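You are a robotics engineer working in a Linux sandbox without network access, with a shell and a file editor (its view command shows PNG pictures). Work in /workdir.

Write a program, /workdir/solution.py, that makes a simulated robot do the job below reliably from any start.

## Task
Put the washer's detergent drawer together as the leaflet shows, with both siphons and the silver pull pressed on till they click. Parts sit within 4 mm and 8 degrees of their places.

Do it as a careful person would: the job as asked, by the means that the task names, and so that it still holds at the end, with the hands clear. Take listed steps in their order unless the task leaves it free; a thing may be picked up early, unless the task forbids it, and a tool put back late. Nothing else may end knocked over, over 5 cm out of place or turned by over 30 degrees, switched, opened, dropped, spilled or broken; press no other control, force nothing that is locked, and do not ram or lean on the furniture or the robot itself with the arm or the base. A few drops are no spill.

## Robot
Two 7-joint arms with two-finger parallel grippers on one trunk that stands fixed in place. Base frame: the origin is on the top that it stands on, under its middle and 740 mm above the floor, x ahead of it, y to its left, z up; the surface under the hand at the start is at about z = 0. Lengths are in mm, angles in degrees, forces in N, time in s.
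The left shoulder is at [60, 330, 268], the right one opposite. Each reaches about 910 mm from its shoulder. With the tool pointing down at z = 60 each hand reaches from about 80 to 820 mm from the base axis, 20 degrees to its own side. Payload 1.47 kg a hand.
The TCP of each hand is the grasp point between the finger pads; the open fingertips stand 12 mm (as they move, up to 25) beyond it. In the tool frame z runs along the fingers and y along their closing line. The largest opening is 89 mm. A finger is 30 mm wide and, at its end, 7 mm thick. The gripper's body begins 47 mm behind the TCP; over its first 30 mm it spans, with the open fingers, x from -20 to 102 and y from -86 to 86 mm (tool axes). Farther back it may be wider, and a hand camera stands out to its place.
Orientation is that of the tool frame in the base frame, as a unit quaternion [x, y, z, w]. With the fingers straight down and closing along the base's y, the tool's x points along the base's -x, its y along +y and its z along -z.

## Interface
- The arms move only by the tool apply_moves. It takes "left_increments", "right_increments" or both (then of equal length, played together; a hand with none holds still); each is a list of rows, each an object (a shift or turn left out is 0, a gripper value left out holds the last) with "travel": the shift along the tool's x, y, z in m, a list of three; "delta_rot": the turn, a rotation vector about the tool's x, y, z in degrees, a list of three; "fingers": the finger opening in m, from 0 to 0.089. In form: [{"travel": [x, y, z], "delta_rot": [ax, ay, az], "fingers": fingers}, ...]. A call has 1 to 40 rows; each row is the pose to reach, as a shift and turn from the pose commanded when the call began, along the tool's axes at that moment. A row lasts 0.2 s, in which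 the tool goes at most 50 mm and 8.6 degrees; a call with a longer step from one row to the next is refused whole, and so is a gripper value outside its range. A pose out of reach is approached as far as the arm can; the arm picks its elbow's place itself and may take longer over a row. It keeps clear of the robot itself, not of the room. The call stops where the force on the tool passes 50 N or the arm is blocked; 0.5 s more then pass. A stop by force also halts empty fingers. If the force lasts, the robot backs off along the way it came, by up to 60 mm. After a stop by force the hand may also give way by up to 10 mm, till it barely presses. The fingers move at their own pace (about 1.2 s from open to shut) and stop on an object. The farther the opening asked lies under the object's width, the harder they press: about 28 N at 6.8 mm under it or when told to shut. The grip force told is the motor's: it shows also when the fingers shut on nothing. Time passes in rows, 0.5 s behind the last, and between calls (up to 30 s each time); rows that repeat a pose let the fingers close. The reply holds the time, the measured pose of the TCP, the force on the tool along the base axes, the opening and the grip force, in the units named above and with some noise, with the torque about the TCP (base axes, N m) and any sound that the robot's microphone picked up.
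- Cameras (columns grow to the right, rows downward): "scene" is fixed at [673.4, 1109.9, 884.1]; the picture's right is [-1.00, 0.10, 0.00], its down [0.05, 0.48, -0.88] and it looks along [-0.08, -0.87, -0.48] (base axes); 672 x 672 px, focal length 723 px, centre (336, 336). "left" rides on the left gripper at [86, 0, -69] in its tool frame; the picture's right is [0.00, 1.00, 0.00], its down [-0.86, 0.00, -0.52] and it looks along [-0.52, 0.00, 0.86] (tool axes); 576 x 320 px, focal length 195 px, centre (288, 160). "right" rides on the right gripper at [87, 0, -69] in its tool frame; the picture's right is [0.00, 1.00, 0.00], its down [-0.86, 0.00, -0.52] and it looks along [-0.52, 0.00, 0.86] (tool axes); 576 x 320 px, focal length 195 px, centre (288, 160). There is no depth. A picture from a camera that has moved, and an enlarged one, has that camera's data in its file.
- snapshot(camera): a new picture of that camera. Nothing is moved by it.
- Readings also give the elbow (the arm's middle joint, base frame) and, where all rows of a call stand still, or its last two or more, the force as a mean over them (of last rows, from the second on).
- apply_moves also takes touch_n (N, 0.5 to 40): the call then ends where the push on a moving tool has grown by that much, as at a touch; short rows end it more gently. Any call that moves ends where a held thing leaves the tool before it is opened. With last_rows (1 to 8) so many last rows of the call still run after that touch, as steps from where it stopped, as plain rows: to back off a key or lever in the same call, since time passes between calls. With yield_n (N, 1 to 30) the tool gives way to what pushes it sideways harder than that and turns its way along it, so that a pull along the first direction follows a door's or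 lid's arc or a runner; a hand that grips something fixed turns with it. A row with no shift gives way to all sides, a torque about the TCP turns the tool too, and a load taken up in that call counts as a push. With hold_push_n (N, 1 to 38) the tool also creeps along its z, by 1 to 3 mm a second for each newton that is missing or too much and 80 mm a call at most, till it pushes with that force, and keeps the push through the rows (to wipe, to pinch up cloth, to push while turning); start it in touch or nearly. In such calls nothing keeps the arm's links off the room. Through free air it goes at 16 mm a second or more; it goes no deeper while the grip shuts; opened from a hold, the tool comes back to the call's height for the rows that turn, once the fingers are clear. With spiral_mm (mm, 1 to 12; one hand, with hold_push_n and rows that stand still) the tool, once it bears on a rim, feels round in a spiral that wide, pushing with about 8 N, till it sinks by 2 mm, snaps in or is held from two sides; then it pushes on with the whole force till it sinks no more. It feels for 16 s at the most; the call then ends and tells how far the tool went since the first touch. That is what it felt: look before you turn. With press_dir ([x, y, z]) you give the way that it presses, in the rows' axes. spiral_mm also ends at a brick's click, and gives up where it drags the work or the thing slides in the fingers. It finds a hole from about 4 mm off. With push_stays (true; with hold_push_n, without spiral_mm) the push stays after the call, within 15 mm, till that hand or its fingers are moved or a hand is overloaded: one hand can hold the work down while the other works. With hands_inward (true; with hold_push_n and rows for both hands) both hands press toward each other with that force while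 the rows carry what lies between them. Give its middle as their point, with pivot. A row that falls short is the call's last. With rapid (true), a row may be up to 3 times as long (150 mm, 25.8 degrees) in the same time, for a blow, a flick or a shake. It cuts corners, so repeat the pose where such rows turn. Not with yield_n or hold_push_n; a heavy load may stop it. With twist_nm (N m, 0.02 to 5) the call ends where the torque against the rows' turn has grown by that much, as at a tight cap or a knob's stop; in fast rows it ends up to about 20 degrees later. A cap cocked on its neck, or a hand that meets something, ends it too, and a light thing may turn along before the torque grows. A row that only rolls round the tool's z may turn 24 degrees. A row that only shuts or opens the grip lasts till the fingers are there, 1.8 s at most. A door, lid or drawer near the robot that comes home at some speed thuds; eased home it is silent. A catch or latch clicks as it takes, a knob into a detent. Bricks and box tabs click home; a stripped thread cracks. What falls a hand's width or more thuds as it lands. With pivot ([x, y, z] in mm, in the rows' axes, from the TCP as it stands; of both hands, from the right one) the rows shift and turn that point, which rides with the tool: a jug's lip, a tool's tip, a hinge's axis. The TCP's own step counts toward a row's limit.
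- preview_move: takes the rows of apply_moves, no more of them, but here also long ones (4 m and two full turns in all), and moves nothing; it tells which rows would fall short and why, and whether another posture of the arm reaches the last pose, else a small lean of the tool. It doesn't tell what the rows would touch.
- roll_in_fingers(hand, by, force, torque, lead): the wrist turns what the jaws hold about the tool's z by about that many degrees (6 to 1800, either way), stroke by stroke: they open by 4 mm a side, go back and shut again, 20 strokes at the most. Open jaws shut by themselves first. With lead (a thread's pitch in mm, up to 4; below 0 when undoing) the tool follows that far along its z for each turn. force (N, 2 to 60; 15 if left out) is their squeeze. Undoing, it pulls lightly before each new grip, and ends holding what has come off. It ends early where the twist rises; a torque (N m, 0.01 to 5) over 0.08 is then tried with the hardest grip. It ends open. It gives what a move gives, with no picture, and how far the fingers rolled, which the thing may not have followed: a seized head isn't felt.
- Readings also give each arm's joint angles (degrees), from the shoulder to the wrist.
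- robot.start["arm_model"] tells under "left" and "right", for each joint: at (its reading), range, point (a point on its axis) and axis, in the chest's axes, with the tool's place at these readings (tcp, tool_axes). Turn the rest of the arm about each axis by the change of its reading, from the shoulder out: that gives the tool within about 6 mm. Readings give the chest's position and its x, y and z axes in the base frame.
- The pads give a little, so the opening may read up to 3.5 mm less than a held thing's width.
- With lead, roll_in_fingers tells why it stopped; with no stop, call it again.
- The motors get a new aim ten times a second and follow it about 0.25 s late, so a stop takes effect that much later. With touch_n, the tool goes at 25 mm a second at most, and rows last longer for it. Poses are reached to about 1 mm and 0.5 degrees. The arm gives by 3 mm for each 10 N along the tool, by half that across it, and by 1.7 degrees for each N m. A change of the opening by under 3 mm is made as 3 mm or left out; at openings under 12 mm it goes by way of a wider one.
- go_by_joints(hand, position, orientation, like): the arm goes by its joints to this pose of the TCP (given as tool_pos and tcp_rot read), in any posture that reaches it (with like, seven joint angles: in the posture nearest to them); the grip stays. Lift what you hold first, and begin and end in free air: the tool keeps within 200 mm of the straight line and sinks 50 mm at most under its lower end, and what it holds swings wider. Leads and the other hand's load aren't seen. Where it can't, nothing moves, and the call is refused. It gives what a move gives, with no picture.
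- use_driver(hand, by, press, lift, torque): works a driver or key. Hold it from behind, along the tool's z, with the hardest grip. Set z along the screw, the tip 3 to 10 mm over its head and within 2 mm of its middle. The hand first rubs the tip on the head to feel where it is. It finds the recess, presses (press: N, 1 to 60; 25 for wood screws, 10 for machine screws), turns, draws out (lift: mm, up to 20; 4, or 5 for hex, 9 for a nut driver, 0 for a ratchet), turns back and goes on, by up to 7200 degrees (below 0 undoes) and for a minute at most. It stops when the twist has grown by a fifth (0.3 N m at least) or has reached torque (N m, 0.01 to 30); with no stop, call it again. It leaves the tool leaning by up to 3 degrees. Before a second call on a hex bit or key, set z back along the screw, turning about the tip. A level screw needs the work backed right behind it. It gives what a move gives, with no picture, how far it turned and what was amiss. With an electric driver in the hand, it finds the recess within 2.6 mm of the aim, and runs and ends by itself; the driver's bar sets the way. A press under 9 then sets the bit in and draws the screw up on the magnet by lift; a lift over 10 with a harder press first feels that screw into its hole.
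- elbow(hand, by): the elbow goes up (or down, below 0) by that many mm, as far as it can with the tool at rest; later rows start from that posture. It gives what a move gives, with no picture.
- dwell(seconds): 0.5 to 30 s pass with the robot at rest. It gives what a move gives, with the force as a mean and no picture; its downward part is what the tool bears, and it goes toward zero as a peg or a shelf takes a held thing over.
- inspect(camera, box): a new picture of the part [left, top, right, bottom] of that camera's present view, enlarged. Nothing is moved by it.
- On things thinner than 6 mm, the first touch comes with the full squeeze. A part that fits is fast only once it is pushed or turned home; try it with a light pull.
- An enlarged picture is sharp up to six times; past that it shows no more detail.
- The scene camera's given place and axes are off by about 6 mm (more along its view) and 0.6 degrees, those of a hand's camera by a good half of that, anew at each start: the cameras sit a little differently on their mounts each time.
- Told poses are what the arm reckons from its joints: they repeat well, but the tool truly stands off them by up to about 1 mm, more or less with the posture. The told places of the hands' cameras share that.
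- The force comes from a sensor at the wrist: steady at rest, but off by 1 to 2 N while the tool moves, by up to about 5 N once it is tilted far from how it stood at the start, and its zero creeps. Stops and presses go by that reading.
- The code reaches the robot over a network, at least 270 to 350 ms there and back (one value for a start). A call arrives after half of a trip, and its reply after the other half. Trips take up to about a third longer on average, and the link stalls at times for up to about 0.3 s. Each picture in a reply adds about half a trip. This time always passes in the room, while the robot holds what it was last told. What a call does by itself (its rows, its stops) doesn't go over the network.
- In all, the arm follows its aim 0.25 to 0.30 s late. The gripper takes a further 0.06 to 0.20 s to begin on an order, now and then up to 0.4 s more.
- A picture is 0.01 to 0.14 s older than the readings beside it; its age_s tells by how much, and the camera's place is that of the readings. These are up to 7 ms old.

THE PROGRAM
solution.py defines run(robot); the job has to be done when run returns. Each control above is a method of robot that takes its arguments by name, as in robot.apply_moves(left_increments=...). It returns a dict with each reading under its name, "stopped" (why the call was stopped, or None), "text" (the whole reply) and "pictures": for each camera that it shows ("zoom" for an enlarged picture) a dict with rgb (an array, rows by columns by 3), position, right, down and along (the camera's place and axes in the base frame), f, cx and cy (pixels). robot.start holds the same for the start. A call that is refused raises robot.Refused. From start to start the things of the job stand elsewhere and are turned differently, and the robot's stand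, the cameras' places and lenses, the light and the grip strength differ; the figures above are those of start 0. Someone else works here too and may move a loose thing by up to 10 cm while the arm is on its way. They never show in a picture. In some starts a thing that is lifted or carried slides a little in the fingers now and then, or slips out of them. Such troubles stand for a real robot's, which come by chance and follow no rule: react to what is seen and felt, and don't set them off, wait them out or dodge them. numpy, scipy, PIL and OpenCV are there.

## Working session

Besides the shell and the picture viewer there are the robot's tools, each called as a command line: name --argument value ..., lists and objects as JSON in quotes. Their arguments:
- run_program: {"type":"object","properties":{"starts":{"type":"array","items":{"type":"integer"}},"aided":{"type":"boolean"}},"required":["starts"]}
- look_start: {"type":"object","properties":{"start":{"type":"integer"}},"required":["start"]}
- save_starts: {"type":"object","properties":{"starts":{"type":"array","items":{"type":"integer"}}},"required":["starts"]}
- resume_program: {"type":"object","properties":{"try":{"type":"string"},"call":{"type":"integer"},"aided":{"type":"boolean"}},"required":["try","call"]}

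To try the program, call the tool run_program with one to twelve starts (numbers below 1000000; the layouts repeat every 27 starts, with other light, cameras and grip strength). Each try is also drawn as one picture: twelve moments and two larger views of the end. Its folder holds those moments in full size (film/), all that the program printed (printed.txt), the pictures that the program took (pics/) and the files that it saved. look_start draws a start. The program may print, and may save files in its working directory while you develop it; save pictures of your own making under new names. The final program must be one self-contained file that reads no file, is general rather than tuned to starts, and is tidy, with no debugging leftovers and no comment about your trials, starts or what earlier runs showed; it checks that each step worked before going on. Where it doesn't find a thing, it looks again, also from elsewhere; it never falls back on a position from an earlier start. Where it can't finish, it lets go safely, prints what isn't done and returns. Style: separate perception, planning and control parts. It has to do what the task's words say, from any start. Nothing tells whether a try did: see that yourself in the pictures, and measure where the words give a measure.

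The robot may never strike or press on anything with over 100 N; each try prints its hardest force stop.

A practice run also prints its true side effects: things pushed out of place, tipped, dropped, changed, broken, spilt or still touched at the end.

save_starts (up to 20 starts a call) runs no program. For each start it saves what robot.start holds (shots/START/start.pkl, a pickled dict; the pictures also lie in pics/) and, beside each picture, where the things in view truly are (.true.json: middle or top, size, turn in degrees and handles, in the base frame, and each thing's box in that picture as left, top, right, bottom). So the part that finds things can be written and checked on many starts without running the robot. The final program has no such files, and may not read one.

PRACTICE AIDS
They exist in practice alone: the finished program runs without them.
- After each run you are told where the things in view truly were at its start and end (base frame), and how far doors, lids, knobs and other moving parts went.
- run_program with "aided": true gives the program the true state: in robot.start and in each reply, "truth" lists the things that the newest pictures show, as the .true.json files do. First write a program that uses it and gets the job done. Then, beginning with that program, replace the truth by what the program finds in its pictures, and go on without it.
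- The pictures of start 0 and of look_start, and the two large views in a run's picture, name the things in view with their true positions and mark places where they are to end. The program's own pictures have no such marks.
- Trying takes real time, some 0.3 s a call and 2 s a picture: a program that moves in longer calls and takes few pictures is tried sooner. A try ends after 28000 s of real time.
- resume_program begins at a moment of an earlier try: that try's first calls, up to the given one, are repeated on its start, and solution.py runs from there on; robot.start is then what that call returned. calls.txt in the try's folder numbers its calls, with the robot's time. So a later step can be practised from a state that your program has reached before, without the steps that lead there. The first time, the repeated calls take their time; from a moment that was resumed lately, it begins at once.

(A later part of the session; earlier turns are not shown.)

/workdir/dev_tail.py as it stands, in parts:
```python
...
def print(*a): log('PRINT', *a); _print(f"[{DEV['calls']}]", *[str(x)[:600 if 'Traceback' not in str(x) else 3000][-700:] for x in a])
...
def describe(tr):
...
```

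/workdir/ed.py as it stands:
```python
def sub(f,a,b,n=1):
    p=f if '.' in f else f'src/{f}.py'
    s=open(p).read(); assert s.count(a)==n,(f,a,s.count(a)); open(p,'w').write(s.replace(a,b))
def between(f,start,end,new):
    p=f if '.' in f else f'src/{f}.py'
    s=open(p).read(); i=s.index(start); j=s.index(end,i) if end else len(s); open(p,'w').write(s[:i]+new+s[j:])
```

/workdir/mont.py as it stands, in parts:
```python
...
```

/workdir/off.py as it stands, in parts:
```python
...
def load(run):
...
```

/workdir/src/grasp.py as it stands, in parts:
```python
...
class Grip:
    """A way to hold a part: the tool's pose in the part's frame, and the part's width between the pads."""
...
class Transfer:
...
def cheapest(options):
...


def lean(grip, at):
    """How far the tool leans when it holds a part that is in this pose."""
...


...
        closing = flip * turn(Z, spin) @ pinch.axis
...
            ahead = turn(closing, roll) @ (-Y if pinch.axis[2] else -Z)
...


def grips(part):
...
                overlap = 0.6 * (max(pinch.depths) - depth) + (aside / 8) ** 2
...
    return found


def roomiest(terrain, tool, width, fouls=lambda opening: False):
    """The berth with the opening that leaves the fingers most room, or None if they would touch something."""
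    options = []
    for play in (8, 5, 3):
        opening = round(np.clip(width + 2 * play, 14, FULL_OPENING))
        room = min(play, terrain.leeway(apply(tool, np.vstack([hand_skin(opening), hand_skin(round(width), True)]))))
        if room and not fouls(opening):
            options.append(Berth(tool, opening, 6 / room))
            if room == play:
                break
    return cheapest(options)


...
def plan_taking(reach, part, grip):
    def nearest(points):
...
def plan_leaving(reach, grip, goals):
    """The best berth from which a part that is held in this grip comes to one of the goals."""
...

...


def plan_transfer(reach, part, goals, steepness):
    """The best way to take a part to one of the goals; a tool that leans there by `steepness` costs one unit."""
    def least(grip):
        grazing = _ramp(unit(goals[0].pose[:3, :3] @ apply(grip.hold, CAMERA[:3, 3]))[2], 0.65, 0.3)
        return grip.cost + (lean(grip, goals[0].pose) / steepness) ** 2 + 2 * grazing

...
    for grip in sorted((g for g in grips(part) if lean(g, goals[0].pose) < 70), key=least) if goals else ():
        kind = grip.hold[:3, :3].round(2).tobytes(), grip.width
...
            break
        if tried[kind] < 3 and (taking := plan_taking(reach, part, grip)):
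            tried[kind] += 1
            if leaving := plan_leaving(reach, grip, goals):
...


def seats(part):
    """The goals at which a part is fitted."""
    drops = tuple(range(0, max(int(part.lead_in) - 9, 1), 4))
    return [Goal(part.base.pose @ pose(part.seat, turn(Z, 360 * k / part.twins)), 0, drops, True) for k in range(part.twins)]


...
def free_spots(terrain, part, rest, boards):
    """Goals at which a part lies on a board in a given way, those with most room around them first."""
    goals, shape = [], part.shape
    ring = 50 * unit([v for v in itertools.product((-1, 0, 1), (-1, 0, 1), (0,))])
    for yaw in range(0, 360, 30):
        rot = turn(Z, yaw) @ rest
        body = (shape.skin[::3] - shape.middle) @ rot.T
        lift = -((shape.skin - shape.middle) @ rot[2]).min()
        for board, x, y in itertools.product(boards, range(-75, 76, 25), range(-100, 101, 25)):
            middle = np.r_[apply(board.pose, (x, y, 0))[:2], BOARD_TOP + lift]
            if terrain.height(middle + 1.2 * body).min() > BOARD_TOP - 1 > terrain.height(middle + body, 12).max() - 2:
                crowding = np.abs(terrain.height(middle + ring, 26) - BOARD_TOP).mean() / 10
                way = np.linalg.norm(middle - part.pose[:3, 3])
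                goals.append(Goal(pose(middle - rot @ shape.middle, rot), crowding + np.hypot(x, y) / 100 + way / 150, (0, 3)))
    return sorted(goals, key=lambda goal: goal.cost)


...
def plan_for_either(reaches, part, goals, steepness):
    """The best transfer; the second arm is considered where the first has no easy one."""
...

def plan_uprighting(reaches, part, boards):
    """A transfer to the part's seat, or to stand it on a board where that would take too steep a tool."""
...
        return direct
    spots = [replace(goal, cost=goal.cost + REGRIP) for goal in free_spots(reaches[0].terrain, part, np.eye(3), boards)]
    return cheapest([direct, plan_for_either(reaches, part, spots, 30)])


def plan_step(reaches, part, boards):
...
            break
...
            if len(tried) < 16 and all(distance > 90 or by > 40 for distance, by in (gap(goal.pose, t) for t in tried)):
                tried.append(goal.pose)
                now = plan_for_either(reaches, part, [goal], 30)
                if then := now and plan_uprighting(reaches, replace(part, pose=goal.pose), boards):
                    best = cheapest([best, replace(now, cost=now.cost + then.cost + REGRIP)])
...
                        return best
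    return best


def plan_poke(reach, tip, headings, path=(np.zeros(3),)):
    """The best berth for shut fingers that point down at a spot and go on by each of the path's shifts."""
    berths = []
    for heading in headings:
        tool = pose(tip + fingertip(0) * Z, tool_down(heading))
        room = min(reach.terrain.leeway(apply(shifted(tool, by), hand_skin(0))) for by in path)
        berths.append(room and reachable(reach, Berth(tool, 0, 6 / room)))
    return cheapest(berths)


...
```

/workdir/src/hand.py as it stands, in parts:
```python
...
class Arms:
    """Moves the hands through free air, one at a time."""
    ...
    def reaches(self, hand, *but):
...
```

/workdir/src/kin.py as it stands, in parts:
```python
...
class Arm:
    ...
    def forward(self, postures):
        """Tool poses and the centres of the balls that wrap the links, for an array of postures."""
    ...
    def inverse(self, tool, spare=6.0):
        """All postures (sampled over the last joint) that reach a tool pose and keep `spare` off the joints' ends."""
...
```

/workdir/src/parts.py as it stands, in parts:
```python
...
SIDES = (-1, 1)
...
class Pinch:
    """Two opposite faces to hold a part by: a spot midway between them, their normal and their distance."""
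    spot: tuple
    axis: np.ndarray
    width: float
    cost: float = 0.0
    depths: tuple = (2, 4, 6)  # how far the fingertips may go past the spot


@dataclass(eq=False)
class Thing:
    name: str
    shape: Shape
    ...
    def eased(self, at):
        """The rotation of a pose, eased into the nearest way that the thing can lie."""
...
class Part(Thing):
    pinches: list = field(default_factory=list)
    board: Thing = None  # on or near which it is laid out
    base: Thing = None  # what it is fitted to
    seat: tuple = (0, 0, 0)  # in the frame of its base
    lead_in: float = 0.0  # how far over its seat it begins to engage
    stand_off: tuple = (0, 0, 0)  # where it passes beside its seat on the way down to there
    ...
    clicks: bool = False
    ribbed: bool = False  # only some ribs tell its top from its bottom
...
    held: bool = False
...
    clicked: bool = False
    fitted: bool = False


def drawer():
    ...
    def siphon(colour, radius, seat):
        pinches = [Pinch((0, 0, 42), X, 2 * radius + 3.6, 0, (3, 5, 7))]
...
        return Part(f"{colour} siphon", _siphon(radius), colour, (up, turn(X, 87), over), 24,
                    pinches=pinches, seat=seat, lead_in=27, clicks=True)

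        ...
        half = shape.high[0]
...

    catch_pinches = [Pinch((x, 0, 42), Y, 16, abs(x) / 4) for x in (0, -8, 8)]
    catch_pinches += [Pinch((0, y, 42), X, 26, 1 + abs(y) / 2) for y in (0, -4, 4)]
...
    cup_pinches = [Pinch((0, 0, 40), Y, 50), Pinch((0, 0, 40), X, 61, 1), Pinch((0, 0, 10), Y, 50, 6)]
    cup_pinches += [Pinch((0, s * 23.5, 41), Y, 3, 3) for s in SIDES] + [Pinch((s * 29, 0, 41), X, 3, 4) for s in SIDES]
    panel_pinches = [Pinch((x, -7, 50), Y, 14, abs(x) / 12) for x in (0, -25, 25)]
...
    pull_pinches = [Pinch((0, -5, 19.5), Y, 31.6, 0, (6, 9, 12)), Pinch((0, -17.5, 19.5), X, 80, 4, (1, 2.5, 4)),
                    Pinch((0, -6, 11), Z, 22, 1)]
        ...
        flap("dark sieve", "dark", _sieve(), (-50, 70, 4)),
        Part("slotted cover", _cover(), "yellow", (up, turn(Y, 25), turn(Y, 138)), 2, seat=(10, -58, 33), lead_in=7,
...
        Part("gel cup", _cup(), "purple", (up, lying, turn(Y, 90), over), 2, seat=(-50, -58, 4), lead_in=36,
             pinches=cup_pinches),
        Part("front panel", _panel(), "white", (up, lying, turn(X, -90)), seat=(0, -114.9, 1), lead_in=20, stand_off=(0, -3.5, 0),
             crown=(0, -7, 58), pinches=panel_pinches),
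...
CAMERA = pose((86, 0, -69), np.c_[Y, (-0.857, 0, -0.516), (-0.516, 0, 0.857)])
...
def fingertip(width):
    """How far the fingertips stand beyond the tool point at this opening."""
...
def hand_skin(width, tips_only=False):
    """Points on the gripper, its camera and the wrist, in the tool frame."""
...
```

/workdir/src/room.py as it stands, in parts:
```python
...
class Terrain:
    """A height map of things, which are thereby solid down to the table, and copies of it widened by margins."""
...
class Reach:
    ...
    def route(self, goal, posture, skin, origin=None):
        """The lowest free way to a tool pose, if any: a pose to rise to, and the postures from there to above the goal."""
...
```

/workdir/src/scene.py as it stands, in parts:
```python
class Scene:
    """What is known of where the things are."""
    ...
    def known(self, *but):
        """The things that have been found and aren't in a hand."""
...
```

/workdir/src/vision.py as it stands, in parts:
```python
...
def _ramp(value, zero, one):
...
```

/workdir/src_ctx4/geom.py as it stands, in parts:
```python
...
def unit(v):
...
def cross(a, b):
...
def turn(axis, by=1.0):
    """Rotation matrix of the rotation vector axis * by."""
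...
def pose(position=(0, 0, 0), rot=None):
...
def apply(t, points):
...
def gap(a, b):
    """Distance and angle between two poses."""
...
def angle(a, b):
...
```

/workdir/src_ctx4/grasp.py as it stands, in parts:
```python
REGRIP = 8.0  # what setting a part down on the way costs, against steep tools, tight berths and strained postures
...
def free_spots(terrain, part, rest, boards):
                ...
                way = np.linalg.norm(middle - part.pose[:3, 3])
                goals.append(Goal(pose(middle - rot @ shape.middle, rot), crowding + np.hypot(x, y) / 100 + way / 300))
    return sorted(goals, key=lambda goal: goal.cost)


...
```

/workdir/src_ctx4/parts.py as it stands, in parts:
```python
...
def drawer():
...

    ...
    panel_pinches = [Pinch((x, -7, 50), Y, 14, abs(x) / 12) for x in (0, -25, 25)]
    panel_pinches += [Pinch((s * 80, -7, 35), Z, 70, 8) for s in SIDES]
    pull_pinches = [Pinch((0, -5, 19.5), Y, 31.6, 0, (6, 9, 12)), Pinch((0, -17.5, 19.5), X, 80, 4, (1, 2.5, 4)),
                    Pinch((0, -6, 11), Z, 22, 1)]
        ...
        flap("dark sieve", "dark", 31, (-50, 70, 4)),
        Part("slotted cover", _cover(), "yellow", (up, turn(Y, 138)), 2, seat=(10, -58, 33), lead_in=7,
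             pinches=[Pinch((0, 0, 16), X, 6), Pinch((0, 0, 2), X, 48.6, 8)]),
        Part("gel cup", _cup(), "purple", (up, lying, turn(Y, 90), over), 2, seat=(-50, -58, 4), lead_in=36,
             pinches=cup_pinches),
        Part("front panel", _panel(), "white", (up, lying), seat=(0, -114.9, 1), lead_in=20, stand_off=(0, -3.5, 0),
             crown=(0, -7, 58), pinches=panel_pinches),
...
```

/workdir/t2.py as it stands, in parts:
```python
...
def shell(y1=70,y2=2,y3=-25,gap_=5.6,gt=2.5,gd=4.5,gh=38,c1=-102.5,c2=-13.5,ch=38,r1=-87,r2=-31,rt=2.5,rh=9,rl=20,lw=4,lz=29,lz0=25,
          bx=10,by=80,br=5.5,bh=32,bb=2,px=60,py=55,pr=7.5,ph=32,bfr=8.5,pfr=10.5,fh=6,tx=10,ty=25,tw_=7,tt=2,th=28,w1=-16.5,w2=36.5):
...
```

```bash
cd /workdir; export OMP_NUM_THREADS=1 OPENBLAS_NUM_THREADS=1; grep "find slotted" runs/017_start2/log.txt | cut -c1-130; python - <<'E'
exec(open('ed.py').read())
# ---- parts
sub('parts','''        pinches += [Pinch((0, 0, z), X, 2 * radius, 2, (3, 5, 7)) for z in (21, 9)]
''','''        pinches += [Pinch((0, 0, z), X, 2 * radius, 2, (3, 5, 7)) for z in (21, 9)] + [Pinch((0, 0, 24), Z, 48, 6)]
''')
sub('parts','''for y in (0, -4, 4)]
''','''for y in (0, -4, 4)]
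    catch_pinches += [Pinch((0, 0, z), axis, width, 5) for z in (20, 8) for axis, width in ((X, 21.2), (Y, 11.5))]
    catch_pinches += [Pinch((x, 0, 24), Z, 48, 7) for x in (0, -6, 6)]
''')
sub('parts','''    panel_pinches += [Pinch((s * 80, -7, 35), Z, 70, 8) for s in SIDES]
''','''    panel_pinches += [Pinch((s * 72.6, -7, 64), X, 44.8, 7, (-4, -2, 0, 3)) for s in SIDES]
    panel_pinches += [Pinch((0, -7, 29), Z, 58, 6)] + [Pinch((s * 80, -7, 35), Z, 70, 8) for s in SIDES]
''')
sub('parts','''(up, turn(Y, 138)), 2, seat=(10, -58, 33), lead_in=7,
             pinches=[Pinch((0, 0, 16), X, 6), Pinch((0, 0, 2), X, 48.6, 8)]),''','''(up, turn(Y, 25), turn(Y, 138)), 2, seat=(10, -58, 33), lead_in=7,
             pinches=[Pinch((0, 0, 16), X, 6), Pinch((0, 0, 13), Y, 32, 4), Pinch((0, 0, 2), X, 48.6, 8),
                      *(Pinch((x, 0, 2), Y, 85, 9) for x in (0, -15, 15))]),''')
sub('parts','''"white", (up, lying), seat''','''"white", (up, lying, turn(X, -90)), seat''')
sub('parts','''    tried: list = field(default_factory=list)  # the ways in which it has been gripped
    held: bool = False
''','''    tried: list = field(default_factory=list)  # the tool poses at which it was to be taken so far
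    held: bool = False
    stuck: bool = False
''')
# ---- grasp
sub('grasp','''    width: float
    cost: float = 0.0


@dataclass
class Goal''','''    width: float
    cost: float = 0.0
    skims: bool = False  # the part is so flat that the fingertips have to feel for what it lies on
    mishaps: int = 0


@dataclass
class Goal''')
between('grasp','def grips(part):','def roomiest','''def finger_axes(part, pinch):
    """The tool's axes, in the part's frame, for each way to come at a pinch from above; and how awkward that way is."""
    up = part.pose[2, :3]
    spins = np.degrees(np.arctan2(-up[0], up[1])) + np.arange(0, 180, 15) if part.twins > 2 and not pinch.axis[2] else [0]
    for spin, flip in itertools.product(spins, SIDES):
        closing = flip * turn(Z, spin) @ pinch.axis
        slope = abs(up @ closing)
        for roll in np.arange(-180, 180, 7.5) if slope < (0.3 if part.twins > 2 else 0.75) else ():
            ahead = turn(closing, roll) @ (-Y if pinch.axis[2] else -Z)
            if (tilt := angle(ahead, -up)) < 63:
                yield np.c_[cross(closing, ahead), closing, ahead], (tilt / 35) ** 2 + 6 * slope


def grips(part):
    """The ways to take hold of a part as it lies; those like ways that were tried before cost more."""
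    up, found = part.pose[2, :3], []
    for pinch in part.pinches:
        tip, height = fingertip(pinch.width), up @ pinch.spot - (part.shape.skin @ up).min()
        for axes, cost in finger_axes(part, pinch):
            tool = part.pose @ pose(pinch.spot - tip * axes[:, 2], axes)
            cost += pinch.cost + 3 * sum(np.max(gap(tool, earlier)) < 25 for earlier in part.tried)
            for depth, aside in itertools.product(pinch.depths, (0, -6, 6, -11, 11)):
                overlap = 0.6 * (max(pinch.depths) - depth) + (aside / 8) ** 2
                found.append(Grip(pose(pinch.spot + axes @ (aside, 0, depth - tip), axes), pinch.width, cost + overlap))
            if height < 8 and abs(up @ axes[:, 1]) < 0.15:
                corner = np.clip(-100 * up @ axes[:, 0], -15, 15), 0, tip
                hold = pose(pinch.spot + (4 - height) * up - axes @ corner, axes)
                found.append(Grip(hold, pinch.width, cost + 2, skims=True))
    return found


''')
between('grasp','def plan_transfer(','def seats(','''def passable(part, transfer):
    """Whether the arm finds a way to the part, and on from there with it."""
    reach, grip, taking, leaving = transfer.reach, transfer.grip, transfer.taking, transfer.leaving
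    loaded = np.vstack([hand_skin(round(grip.width)), apply(inverse(grip.hold), part.shape.skin)])
    return (reach.route(taking.tool, taking.posture, hand_skin(taking.opening))
            and reach.route(leaving.tool, leaving.posture, loaded, (taking.tool, taking.posture)))


def plan_transfer(reach, part, goals, steepness):
    """The best way to take a part to one of the goals; a tool that leans there by `steepness` costs one unit."""
    def least(grip):
        grazing = _ramp(unit(goals[0].pose[:3, :3] @ apply(grip.hold, CAMERA[:3, 3]))[2], 0.65, 0.3)
        return grip.cost + (lean(grip, goals[0].pose) / steepness) ** 2 + 2 * grazing

    found, tried = [], collections.Counter()
    for grip in sorted((g for g in grips(part) if lean(g, goals[0].pose) < 70), key=least) if goals else ():
        kind = grip.hold[:3, :3].round(2).tobytes(), grip.width
        if found and (least(grip) + 2 > cheapest(found).cost or tried.total() > 30):
            break
        if tried[kind] < 3 and (taking := plan_taking(reach, part, grip)):
            tried[kind] += 1
            if leaving := plan_leaving(reach, grip, goals):
                found.append(Transfer(reach, grip, taking, leaving, least(grip) + taking.cost + leaving.cost))
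    return next((t for t in sorted(found, key=lambda t: t.cost)[:4] if passable(part, t)), None)


''')
sub('grasp','''crowding + np.hypot(x, y) / 100 + way / 300))''','''crowding + np.hypot(x, y) / 100 + way / 150, (0, 3)))''')
between('grasp','def plan_uprighting(','def plan_poke(','''def plan_uprighting(reaches, part, boards):
    """A transfer to the part's seat, or to stand it on a board where that would take too steep a tool."""
    direct = plan_for_either(reaches, part, seats(part), 30 if part.twins > 2 or part.pose[2, 2] < 0.5 else 15)
    if (direct and direct.cost < REGRIP + 5) or part.pose[2, 2] > 0.9 or part.ribbed:
        return direct
    spots = [replace(goal, cost=goal.cost + REGRIP) for goal in free_spots(reaches[0].terrain, part, np.eye(3), boards)]
    return cheapest([direct, plan_for_either(reaches, part, spots, 30)])


def plan_step(reaches, part, boards):
    """The next transfer of a part; one that lies awkwardly is first laid where, and so that, it can be taken up well."""
    best, resting = plan_uprighting(reaches, part, boards), part.eased(part.pose)
    turned = [rest @ turn(Z, spin) for rest in part.rests[1:] for spin in (0, 180)[:part.twins]
              if rest[2, 2] > resting[2, 2] + 0.3]
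    for rot in (resting, *turned):
        if best and best.cost < 3 * REGRIP + 4:
            break
        spots, tried = free_spots(reaches[0].terrain, part, rot, boards), []
        for goal in spots if plan_for_either(reaches, part, spots, 30) else ():
            if len(tried) < 16 and all(distance > 90 or by > 40 for distance, by in (gap(goal.pose, t) for t in tried)):
                tried.append(goal.pose)
                now = plan_for_either(reaches, part, [goal], 30)
                if then := now and plan_uprighting(reaches, replace(part, pose=goal.pose), boards):
                    best = cheapest([best, replace(now, cost=now.cost + then.cost + REGRIP)])
                    if then.cost < 2 * REGRIP + 4:
                        return best
    return best


''')
E
cat > t26.py <<'E'
"""plans for random fallen poses: t26.py run part-index n where(table|shell)"""
exec(open('off.py').read())
exec(open('dev_tail.py').read().split('def describe')[1].split('class Spy')[0].join(['def describe','']))
def setup(run,idx):
    f=sorted(glob.glob(f'runs/{run}/state_*.pkl'),key=lambda s:int(s.split('_')[-1][:-4])); st=pickle.load(open(f[min(idx,len(f)-1)],'rb'))
    class R: start=st['start']
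    for n,p in R.start['pictures'].items(): p['rgb']=np.zeros((320,576,3),np.uint8)
    sc=Scene(); A=Arms(R,sc)
    for t in (sc.leaflet,*sc.boards,sc.shell,*sc.parts): t.pose,t.fitted=st['things'][t.name]
    for p in sc.parts[:idx]: p.pose=p.base.pose@pose(p.seat); p.fitted=True
    for h in A.hands: h.mount,h.white,h.home,h.tool,h.joints,h.width=st['hands'][h.name]; h.joints=h.home; h.tool=h.arm.forward(h.home)[0]
    return sc,A
if __name__=='__main__':
  rng=np.random.default_rng(int(sys.argv[4]) if len(sys.argv)>4 else 0); where=sys.argv[3]
  for idx in map(int,sys.argv[1].split(',')):
    for k in range(int(sys.argv[2])):
        run=rng.choice(['017_start0','017_start13','017_start2','017_start25','017_start20']); sc,A=setup(run,idx); p=sc.parts[idx]
        ter=Terrain(sc.known(p)); rest=p.rests[1+k%(len(p.rests)-1)] if not p.ribbed else p.rests[1]
        for _ in range(20000):
            s=rng.random(); c=p.middle*s+(1-s)*apply(sc.shell.pose,p.seat)+np.r_[rng.normal(0,45,2),0]; rot=turn(Z,rng.random()*360)@rest
            body=(p.shape.skin-p.shape.middle)@rot.T; h=ter.height(c+body); inside=(np.abs(apply(inverse(sc.shell.pose),c)[:2])<(85,115)).all()
            if h.max()-h.min()<0.6 and h.max()<10 and inside==(where=='shell'): break
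        else: continue
        c[2]=h.max()-body[:,2].min(); p.pose=pose(c-rot@p.shape.middle,rot); t0=time.time()
        tr=plan_step(A.reaches(A.nearest(c),p),p,sc.boards)
        print(run[9:],p.name,f'tilt {angle(rot[:,2],Z):.0f}',c.round(),f'{time.time()-t0:.0f}s',tr and describe(tr)+f' skims {tr.grip.skims} goal tilt {angle(tr.leaving.goal.pose[:3,2],Z):.0f}',flush=True)
E
timeout 550 python t26.py 3,4,8 5 table > o1.txt 2>&1 & timeout 550 python t26.py 9,7,6 4 table > o2.txt 2>&1; wait; cat o1.txt o2.txt
```

```text
[50 v23 122s] find slotted cover 240 0.63 [1.53 1.50 1.19 0.92] |T d=[ 2.7 -1.4 -5.8] tilt 134/17 dyaw -9.9
[66 v32 176s] find slotted cover 25 0.88 [2.79 2.04 1.61 1.29] |T d=[-0.5 0.2 -0.2] tilt 17/17 dyaw 0.3
[359 v130 727s] find slotted cover 25 0.87 [2.77 2.77 2.03 1.51] |T d=[-0.5 0.1 -0.3] tilt 17/17 dyaw 0.2
20 orange flap tilt 90 [ 781. -254.   10.] 6s right to [ 805. -226.   10.] cost 38.4 grip 7.2 w42 pick tilt 15 camup True open 58 c1.8 | place tilt 15 open 58 drop 0 c2.5 skims True goal tilt 90
25 orange flap tilt 90 [698.  24.   2.] 15s left to [554. 287.  10.] cost 40.5 grip 7.0 w42 pick tilt 8 camup True open 58 c1.7 | place tilt 8 open 58 drop 0 c4.6 skims True goal tilt 90
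20 orange flap tilt 90 [ 801. -311.    9.] 1s right to seat cost 20.1 grip 9.2 w42 pick tilt 52 camup True open 52 c4.1 | place tilt 38 open 58 drop 12 c3.6 skims True goal tilt 0
25 orange flap tilt 90 [582. 251.   9.] 4s left to [559. 312.  10.] cost 38.8 grip 8.0 w54 pick tilt 0 camup False open 70 c1.4 | place tilt 0 open 64 drop 0 c2.6 skims True goal tilt 90
13 orange flap tilt 90 [537. 101.   2.] 11s left to [549. 170.  10.] cost 37.3 grip 7.0 w42 pick tilt 0 camup False open 52 c1.8 | place tilt 0 open 58 drop 0 c3.1 skims True goal tilt 90
20 teal flap tilt 90 [ 320. -261.   10.] 1s right to seat cost 26.1 grip 8.7 w62 pick tilt 45 camup True open 68 c8.9 | place tilt 45 open 78 drop 16 c4.3 skims True goal tilt 0
20 teal flap tilt 90 [ 302. -455.    2.] 10s right to [ 258. -230.   10.] cost 45.1 grip 8.4 w54 pick tilt 23 camup True open 70 c4.2 | place tilt 23 open 70 drop 0 c4.9 skims True goal tilt 90
2 teal flap tilt 90 [645. -75.   2.] 13s left to [576. 322.  10.] cost 48.4 grip 8.2 w54 pick tilt 15 camup False open 70 c2.7 | place tilt 15 open 70 drop 0 c4.6 skims True goal tilt 90
13 teal flap tilt 90 [ 555. -285.   11.] 28s right to [ 559. -291.   10.] cost 44.7 grip 7.0 w62 pick tilt 8 camup True open 78 c1.6 | place tilt 8 open 78 drop 0 c4.7 skims True goal tilt 90
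25 teal flap tilt 90 [ 540. -194.    9.] 1s right to seat cost 26.7 grip 7.4 w62 pick tilt 23 camup False open 72 c2.4 | place tilt 68 open 78 drop 24 c11.9 skims True goal tilt 0
13 front panel tilt 90 [ 531. -430.   11.] 3s right to seat cost 22.5 grip 13.0 w45 pick tilt 38 camup False open 61 c2.3 | place tilt 53 open 61 drop 0 c4.0 skims False goal tilt 0
2 front panel tilt 90 [ 540. -226.   19.] 5s right to [ 527. -219.    8.] cost 29.0 grip 10.5 w45 pick tilt 45 camup True open 61 c4.9 | place tilt 45 open 61 drop 0 c10.0 skims False goal tilt 0
2 front panel tilt 90 [781. 111.  11.] 1s None
13 front panel tilt 90 [711. -46.  11.] 10s left to [529. 243.   8.] cost 33.0 grip 9.3 w45 pick tilt 23 camup True open 61 c2.4 | place tilt 68 open 61 drop 0 c12.3 skims False goal tilt 0
20 front panel tilt 90 [ 764. -227.   19.] 2s right to seat cost 26.2 grip 12.2 w45 pick tilt 45 camup True open 61 c4.4 | place tilt 45 open 61 drop 4 c6.0 skims False goal tilt 0
20 silver pull tilt 90 [ 257. -207.   24.] 2s right to [ 277. -251.    8.] cost 26.4 grip 8.7 w80 pick tilt 60 camup True open 89 c4.9 | place tilt 30 open 89 drop 0 c10.0 skims False goal tilt 0
25 silver pull tilt 55 [ 727. -344.   11.] 2s None
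0 silver pull tilt 180 [ 731. -231.   11.] 9s None
2 silver pull tilt 90 [589. -83.  16.] 53s right to [ 530. -216.    8.] cost 30.9 grip 5.9 w80 pick tilt 22 camup False open 89 c7.1 | place tilt 68 open 89 drop 3 c12.9 skims False goal tilt 0
20 gel cup tilt 90 [ 729. -141.   33.] 3s None
25 gel cup tilt 90 [478. 254.  38.] 2s left to seat cost 10.7 grip 1.7 w50 pick tilt 45 camup False open 66 c3.8 | place tilt 45 open 66 drop 0 c3.0 skims False goal tilt 0
20 gel cup tilt 180 [ 728. -166.   32.] 53s None
20 gel cup tilt 90 [ 758. -142.   33.] 1s right to seat cost 11.7 grip 4.5 w61 pick tilt 60 camup True open 77 c2.8 | place tilt 30 open 77 drop 8 c2.8 skims False goal tilt 0
2 slotted cover tilt 25 [430. 251.  28.] 1s left to seat cost 9.8 grip 5.0 w6 pick tilt 26 camup True open 16 c2.7 | place tilt 7 open 22 drop 0 c1.9 skims False goal tilt 0
20 slotted cover tilt 138 [ 765. -231.   19.] 29s None
20 slotted cover tilt 25 [ 727. -240.   28.] 2s right to seat cost 7.4 grip 3.0 w6 pick tilt 25 camup False open 22 c2.9 | place tilt 0 open 22 drop 0 c1.4 skims False goal tilt 0
2 slotted cover tilt 138 [538. 301.  19.] 21s None
```

```bash
cd /workdir && wc -l src/*.py && cat src/job.py
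```

```text
   208 src/geom.py
   261 src/grasp.py
   189 src/hand.py
   258 src/job.py
    87 src/kin.py
   155 src/look.py
   228 src/parts.py
   154 src/room.py
    43 src/scene.py
   419 src/vision.py
  2002 total


class Job:
    """Fits the parts one after the other."""

    def __init__(self, robot):
        self.scene = Scene()
        self.arms = Arms(robot, self.scene)
        self.lookout = Lookout(self.arms, self.scene)

    def prepare(self):
        self.arms.clear_the_way()
        self.lookout.survey()

    def fit_part(self, part):
        """Looks how things stand with a part and does what that calls for, till it is fitted."""
        for attempt in range(14):
            if part.fitted:
                return
            try:
                if self.arms.loaded():
                    self.deliver_anew(self.arms.loaded(), give_up=attempt % 4 == 3)
                else:
                    self.step(part)
            except Setback as setback:
                print(f"The {part.name}: {setback}.")
                self.back_off()
        if not part.fitted:
            raise Setback(f"the {part.name} won't go in")

    def step(self, part):
        scene, lookout = self.scene, self.lookout
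        views = lookout.locate(part)
        lookout.recheck(views, [thing for thing in scene.known(part) if not getattr(thing, "fitted", False)])
        hand = views[0].hand
        if np.linalg.norm(part.middle - apply(part.base.pose, part.seat)) < 120 and misfit(part)[2] < 25:
            lookout.locate(scene.shell)
        if seated(part) and part.clicked == part.clicks:
            part.fitted = True
        elif engaged(part):
            self.press(part, hand)
        elif transfer := plan_step(self.arms.reaches(hand, part), part, scene.boards):
            log("plan", describe(transfer))  # dev
            self.take(part, transfer)
            self.deliver(transfer.reach, transfer.leaving)
        else:
            self.topple(part, hand)

    def back_off(self):
        """Lifts the hands out from among the things; fingers that hold nothing are opened a little first."""
        for hand in self.arms.hands:
            if hand.part and not hand.pinches(hand.grip.width):
                hand.forget_load()
            lowest = apply(hand.tool, hand.skin())[:, 2].min()
            if lowest < TRAVEL_HEIGHT:
                hand.rise(TRAVEL_HEIGHT + 5 - lowest, 8)

    def take(self, part, transfer):
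        """Closes the fingers on a part and lifts it."""
        reach, grip, berth = transfer.reach, transfer.grip, transfer.taking
        hand, closing, tip = reach.hand, berth.tool[:3, 1], [fingertip(grip.width) * Z]
        rise = apply(part.pose, part.shape.skin)[:, 2].max() + 10 - apply(berth.tool, hand_skin(berth.opening, True))[:, 2].min()
        above = rise * unit(Z - closing[2] * closing)
        self.arms.go(reach, shifted(berth.tool, above), berth.posture, berth.opening)
        at = self.lookout.glance(hand, part, part.middle, part.shape.radius + 8, (1.2, 1.2, 0.7, 0.7, 0.7, 1))
        if at is None:
            raise Setback("it is no longer there")
        part.pose, goal = at, at @ grip.hold
        hand.settle(shifted(goal, above), tip, 0.8)
        hand.slide(goal, 3, touch_n=5)
        log("down", twist_between(hand.tool, goal))  # dev
        if gap(hand.tool, goal)[0] > 2.5:
            raise Setback("the fingers met something")
        slack = apply(inverse(goal), hand.tool[:3, 3]) * (1, 0, 1)
        hand.set_fingers(0)
        log("shut", hand.width, hand.force)  # dev
        if not hand.pinches(grip.width):
            hand.set_fingers(berth.opening)
            raise Setback("the fingers missed it")
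        hand.bear(part, replace(grip, hold=grip.hold @ pose(slack)))
        part.clicked = False
        if reason := hand.rise(45, 8):
            raise Setback(f"the lift was {reason}")
        self.lookout.held(hand)

    def deliver(self, reach, berth):
        hand, part = reach.hand, reach.hand.part
        if not berth.goal.is_seat:
            self.set_down(reach, berth)
            return
        snaps = hand.snaps
        self.insert(reach, berth)
        part.clicked = part.clicks and hand.snaps > snaps
        if part.clicks:
            self.press(part, hand)
        else:
            self.check(part, hand)

    def deliver_anew(self, hand, give_up):
        """Looks again for the seat of what the hand holds; where it can't be brought there, it is set down."""
        part = hand.part
        self.lookout.locate(self.scene.shell)
        self.lookout.held(hand)
        reach = self.arms.reach(hand)
        berth = not give_up and lean(hand.grip, part.base.pose) < 70 and plan_leaving(reach, hand.grip, seats(part))
        berth = berth or plan_setting_down(reach, part, hand.grip, self.scene.boards)
        if not berth:
            raise Setback("there is no place for it")
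        self.deliver(reach, berth)

    def let_go(self, hand, opening):
        hand.forget_load()
        hand.set_fingers(opening)
        hand.rise(45, 8)

    def set_down(self, reach, berth):
        hand, part, goal = reach.hand, reach.hand.part, berth.goal.pose
        self.arms.go_over(reach, goal @ hand.grip.hold, berth.posture)
        hold = self.lookout.held(hand)
        hand.settle(shifted(goal, 5 * Z) @ hold, apply(inverse(hold), [part.shape.middle]), 1.5)
        hand.slide(shifted(goal, -3 * Z) @ hold, 0.6, touch_n=2.5)
        log("set down", twist_between(hand.tool @ inverse(hold), goal), hand.force)  # dev
        self.let_go(hand, berth.opening)
        part.pose = goal

    def insert(self, reach, berth):
        """Lines a held part up over its seat by sight, lowers it in by touch and lets it go."""
        hand, part, base = reach.hand, reach.hand.part, reach.hand.part.base
        in_base = pose(part.seat, base.pose[:3, :3].T @ berth.goal.pose[:3, :3])
        foot = [(x, y, 0) for x, y in itertools.product(*zip(part.shape.low[:2], part.shape.high[:2]))]
        self.arms.go_over(reach, berth.goal.pose @ hand.grip.hold, berth.posture)
        for look in range(4):
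            hold = self.lookout.held(hand)
            at = self.lookout.glance(hand, base, apply(base.pose, part.seat) + 30 * Z, 100, BASE_PLAY)
            if at is None:
                raise Setback(f"the {base.name} has moved")
            seat = at @ in_base
            aim = at @ shifted(in_base, (part.lead_in + 3) * Z + np.multiply(part.stand_off, look == 0)) @ hold
            miss = np.abs(apply(aim @ inverse(hold), foot) - apply(hand.tool @ inverse(hold), foot))[:, :2].max()
            hand.settle(aim, apply(inverse(hold), foot), 0.3 if look else 0.8)
            if look and miss < 1.5:
                break
        self.scene.put(base, at)

        def height():
            return (hand.tool @ inverse(hold))[2, 3] - seat[2, 3]

        stopped = hand.rise(-9, 0.8, touch_n=3)
        log("lead", height(), bool(stopped), hand.force, twist_between(hand.tool @ inverse(hold), seat))  # dev
        if not stopped:
            stopped = hand.rise(berth.drop - 1 - height(), 1.2, touch_n=4)
            log("in", height(), bool(stopped), hand.force, twist_between(hand.tool @ inverse(hold), seat))  # dev
        if height() > max(berth.drop + 3.5, part.lead_in - 7) and hand.pinches(hand.grip.width):
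            reply = hand.run([np.zeros(6)] * 2, hold_push_n=8, spiral_mm=3, press_dir=(-Z @ hand.tool[:3, :3]).tolist())
            log("SPIRAL", height(), reply["stopped"], twist_between(hand.tool @ inverse(hold), seat))  # dev
        if height() > max(berth.drop + 3.5, part.lead_in - 7):
            raise Setback("it doesn't find its way in")
        self.let_go(hand, berth.opening)
        part.pose = shifted(seat, max(height() - 45 - berth.drop, 0) * Z)

    def press(self, part, hand):
        """Presses a part home with the shut fingertips, harder and harder till it clicks."""
        crown = part.crown or (0, 0, part.shape.high[2])
        seat = part.base.pose @ pose(part.seat, part.base.pose[:3, :3].T @ part.pose[:3, :3])
        way = apply(seat, crown) - apply(part.pose, crown)
        for reach in self.arms.reaches(hand, part):
            if berth := plan_poke(reach, apply(part.pose, crown), yaw_of(seat) + np.arange(0, 360, 45), (0 * Z, way[2] * Z)):
                break
        else:
            raise Setback("the fingers can't get at its top")
        hand, tip = reach.hand, [fingertip(0) * Z]
        self.arms.go(reach, shifted(berth.tool, 25 * Z), berth.posture, 0)
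        at = self.lookout.glance(hand, part, part.middle, part.shape.radius + 10, (1, 1, 3, 1, 1, 1))
        if at is None:
            raise Setback("it isn't in its seat")
        berth.tool[:3, 3] += apply(at, crown) - apply(part.pose, crown)
        hand.settle(shifted(berth.tool, 10 * Z), tip, 0.8)
        snaps, rest = hand.snaps, hand.force
        hand.slide(shifted(berth.tool, (way[2] - 4) * Z), 1.2, touch_n=4)
        log("touch", hand.tool[2, 3] - berth.tool[2, 3] - way[2], hand.force)  # dev
        limit = 42 if part.clicks and not part.clicked else 15
        for _ in range(12):
            missing = limit - (hand.force - rest)[2]
            if missing < 3 or hand.snaps > snaps or hand.rise(-min(2.5, missing / 5), 1.0):
                break
            log("press", hand.tool[2, 3] - berth.tool[2, 3] - way[2], hand.force)  # dev
        part.clicked = part.clicks and (part.clicked or hand.snaps > snaps or missing < 3)
        hand.run([np.r_[0, 0, height, 0, 0, 0] for height in (4, 8, 14, 25, 40, 55)])
        part.pose = seat
        self.check(part, hand)

    def check(self, part, hand):
        """Notes the part as fitted if the pictures from where the hand is show it in its seat."""
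        shell, local = self.scene.shell, inverse(self.scene.shell.pose) @ part.pose
        at = self.lookout.glance(hand, shell, part.middle, 110, (2, 2, 0.3, 0.1, 0.1, 1))
        if at is not None:
            self.scene.put(shell, at)
            part.pose = at @ local
            at = self.lookout.glance(hand, part, part.middle, part.shape.radius + 10, (0.7, 0.7, 4, 1.5, 1.5, 1))
        if at is not None:
            part.pose = at
            part.fitted = seated(part) and part.clicked == part.clicks
        log("CHECK", part.name, part.fitted, list(misfit(part)))  # dev

    def topple(self, part, hand):
        """Pushes the pull upright where it leans so that it can't be taken hold of."""
        for reach in self.arms.reaches(hand, part) if part is self.scene.parts[-1] and 0.5 < part.pose[2, 1] < 0.95 else ():
            berth, push = plan_toppling(reach, part)
            if berth:
                self.arms.go(reach, berth.tool, berth.posture, 0)
                reach.hand.slide(shifted(berth.tool, push), 2, touch_n=6)
                reach.hand.rise(50)
                return
        raise Setback("it can't be taken hold of")

    def inspect(self):
        """Looks at the drawer from several sides; a part that isn't seen in its seat no longer counts as fitted."""
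        scene, shell = self.scene, self.scene.shell
        views = self.lookout.around(shell, 210, 4)
        if self.lookout.find(shell, views, shell.middle, 20) < 0.42:
            self.lookout.locate(shell)
            views = self.lookout.around(shell, 210, 4)
        for part in scene.parts:
            others = scene.known(part)
            part.pose = fit(part.shape, part.pose, views, (2, 2, 3, 2, 2, 2), (3, 2, 1.4, 1, 0.7, 0.5), others)
            part.fitted = part.fitted and support(part.shape, part.pose, views, others)[0] > 0.4 and seated(part)
            log("FINAL", part.name, part.fitted, support(part.shape, part.pose, views, others)[0], list(misfit(part)))  # dev

    def withdraw(self):
        """Sets down what is still held and takes the hands clear."""
        for hand in self.arms.hands:
            with contextlib.suppress(Setback):
                if hand.part:
                    self.deliver_anew(hand, give_up=True)
            if hand.part:
                hand.rise(-apply(hand.tool, hand.skin())[:, 2].min(), 4, touch_n=3)
                self.let_go(hand, hand.width + 10)
            with contextlib.suppress(Setback):
                self.back_off()
                self.arms.park(hand)


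def run(robot):
    job = Job(robot)
    parts = job.scene.parts
    try:
        job.prepare()
        for _ in range(3):
            for part in parts:
                job.fit_part(part)
            job.inspect()
            if all(part.fitted for part in parts):
                break
    except (Setback, robot.Refused) as trouble:
        print(f"Stopped: {trouble}.")
    job.withdraw()
    missing = [part.name for part in parts if not part.fitted]
    print(f"Not fitted: {', '.join(missing)}." if missing else "The drawer is put together.")
```

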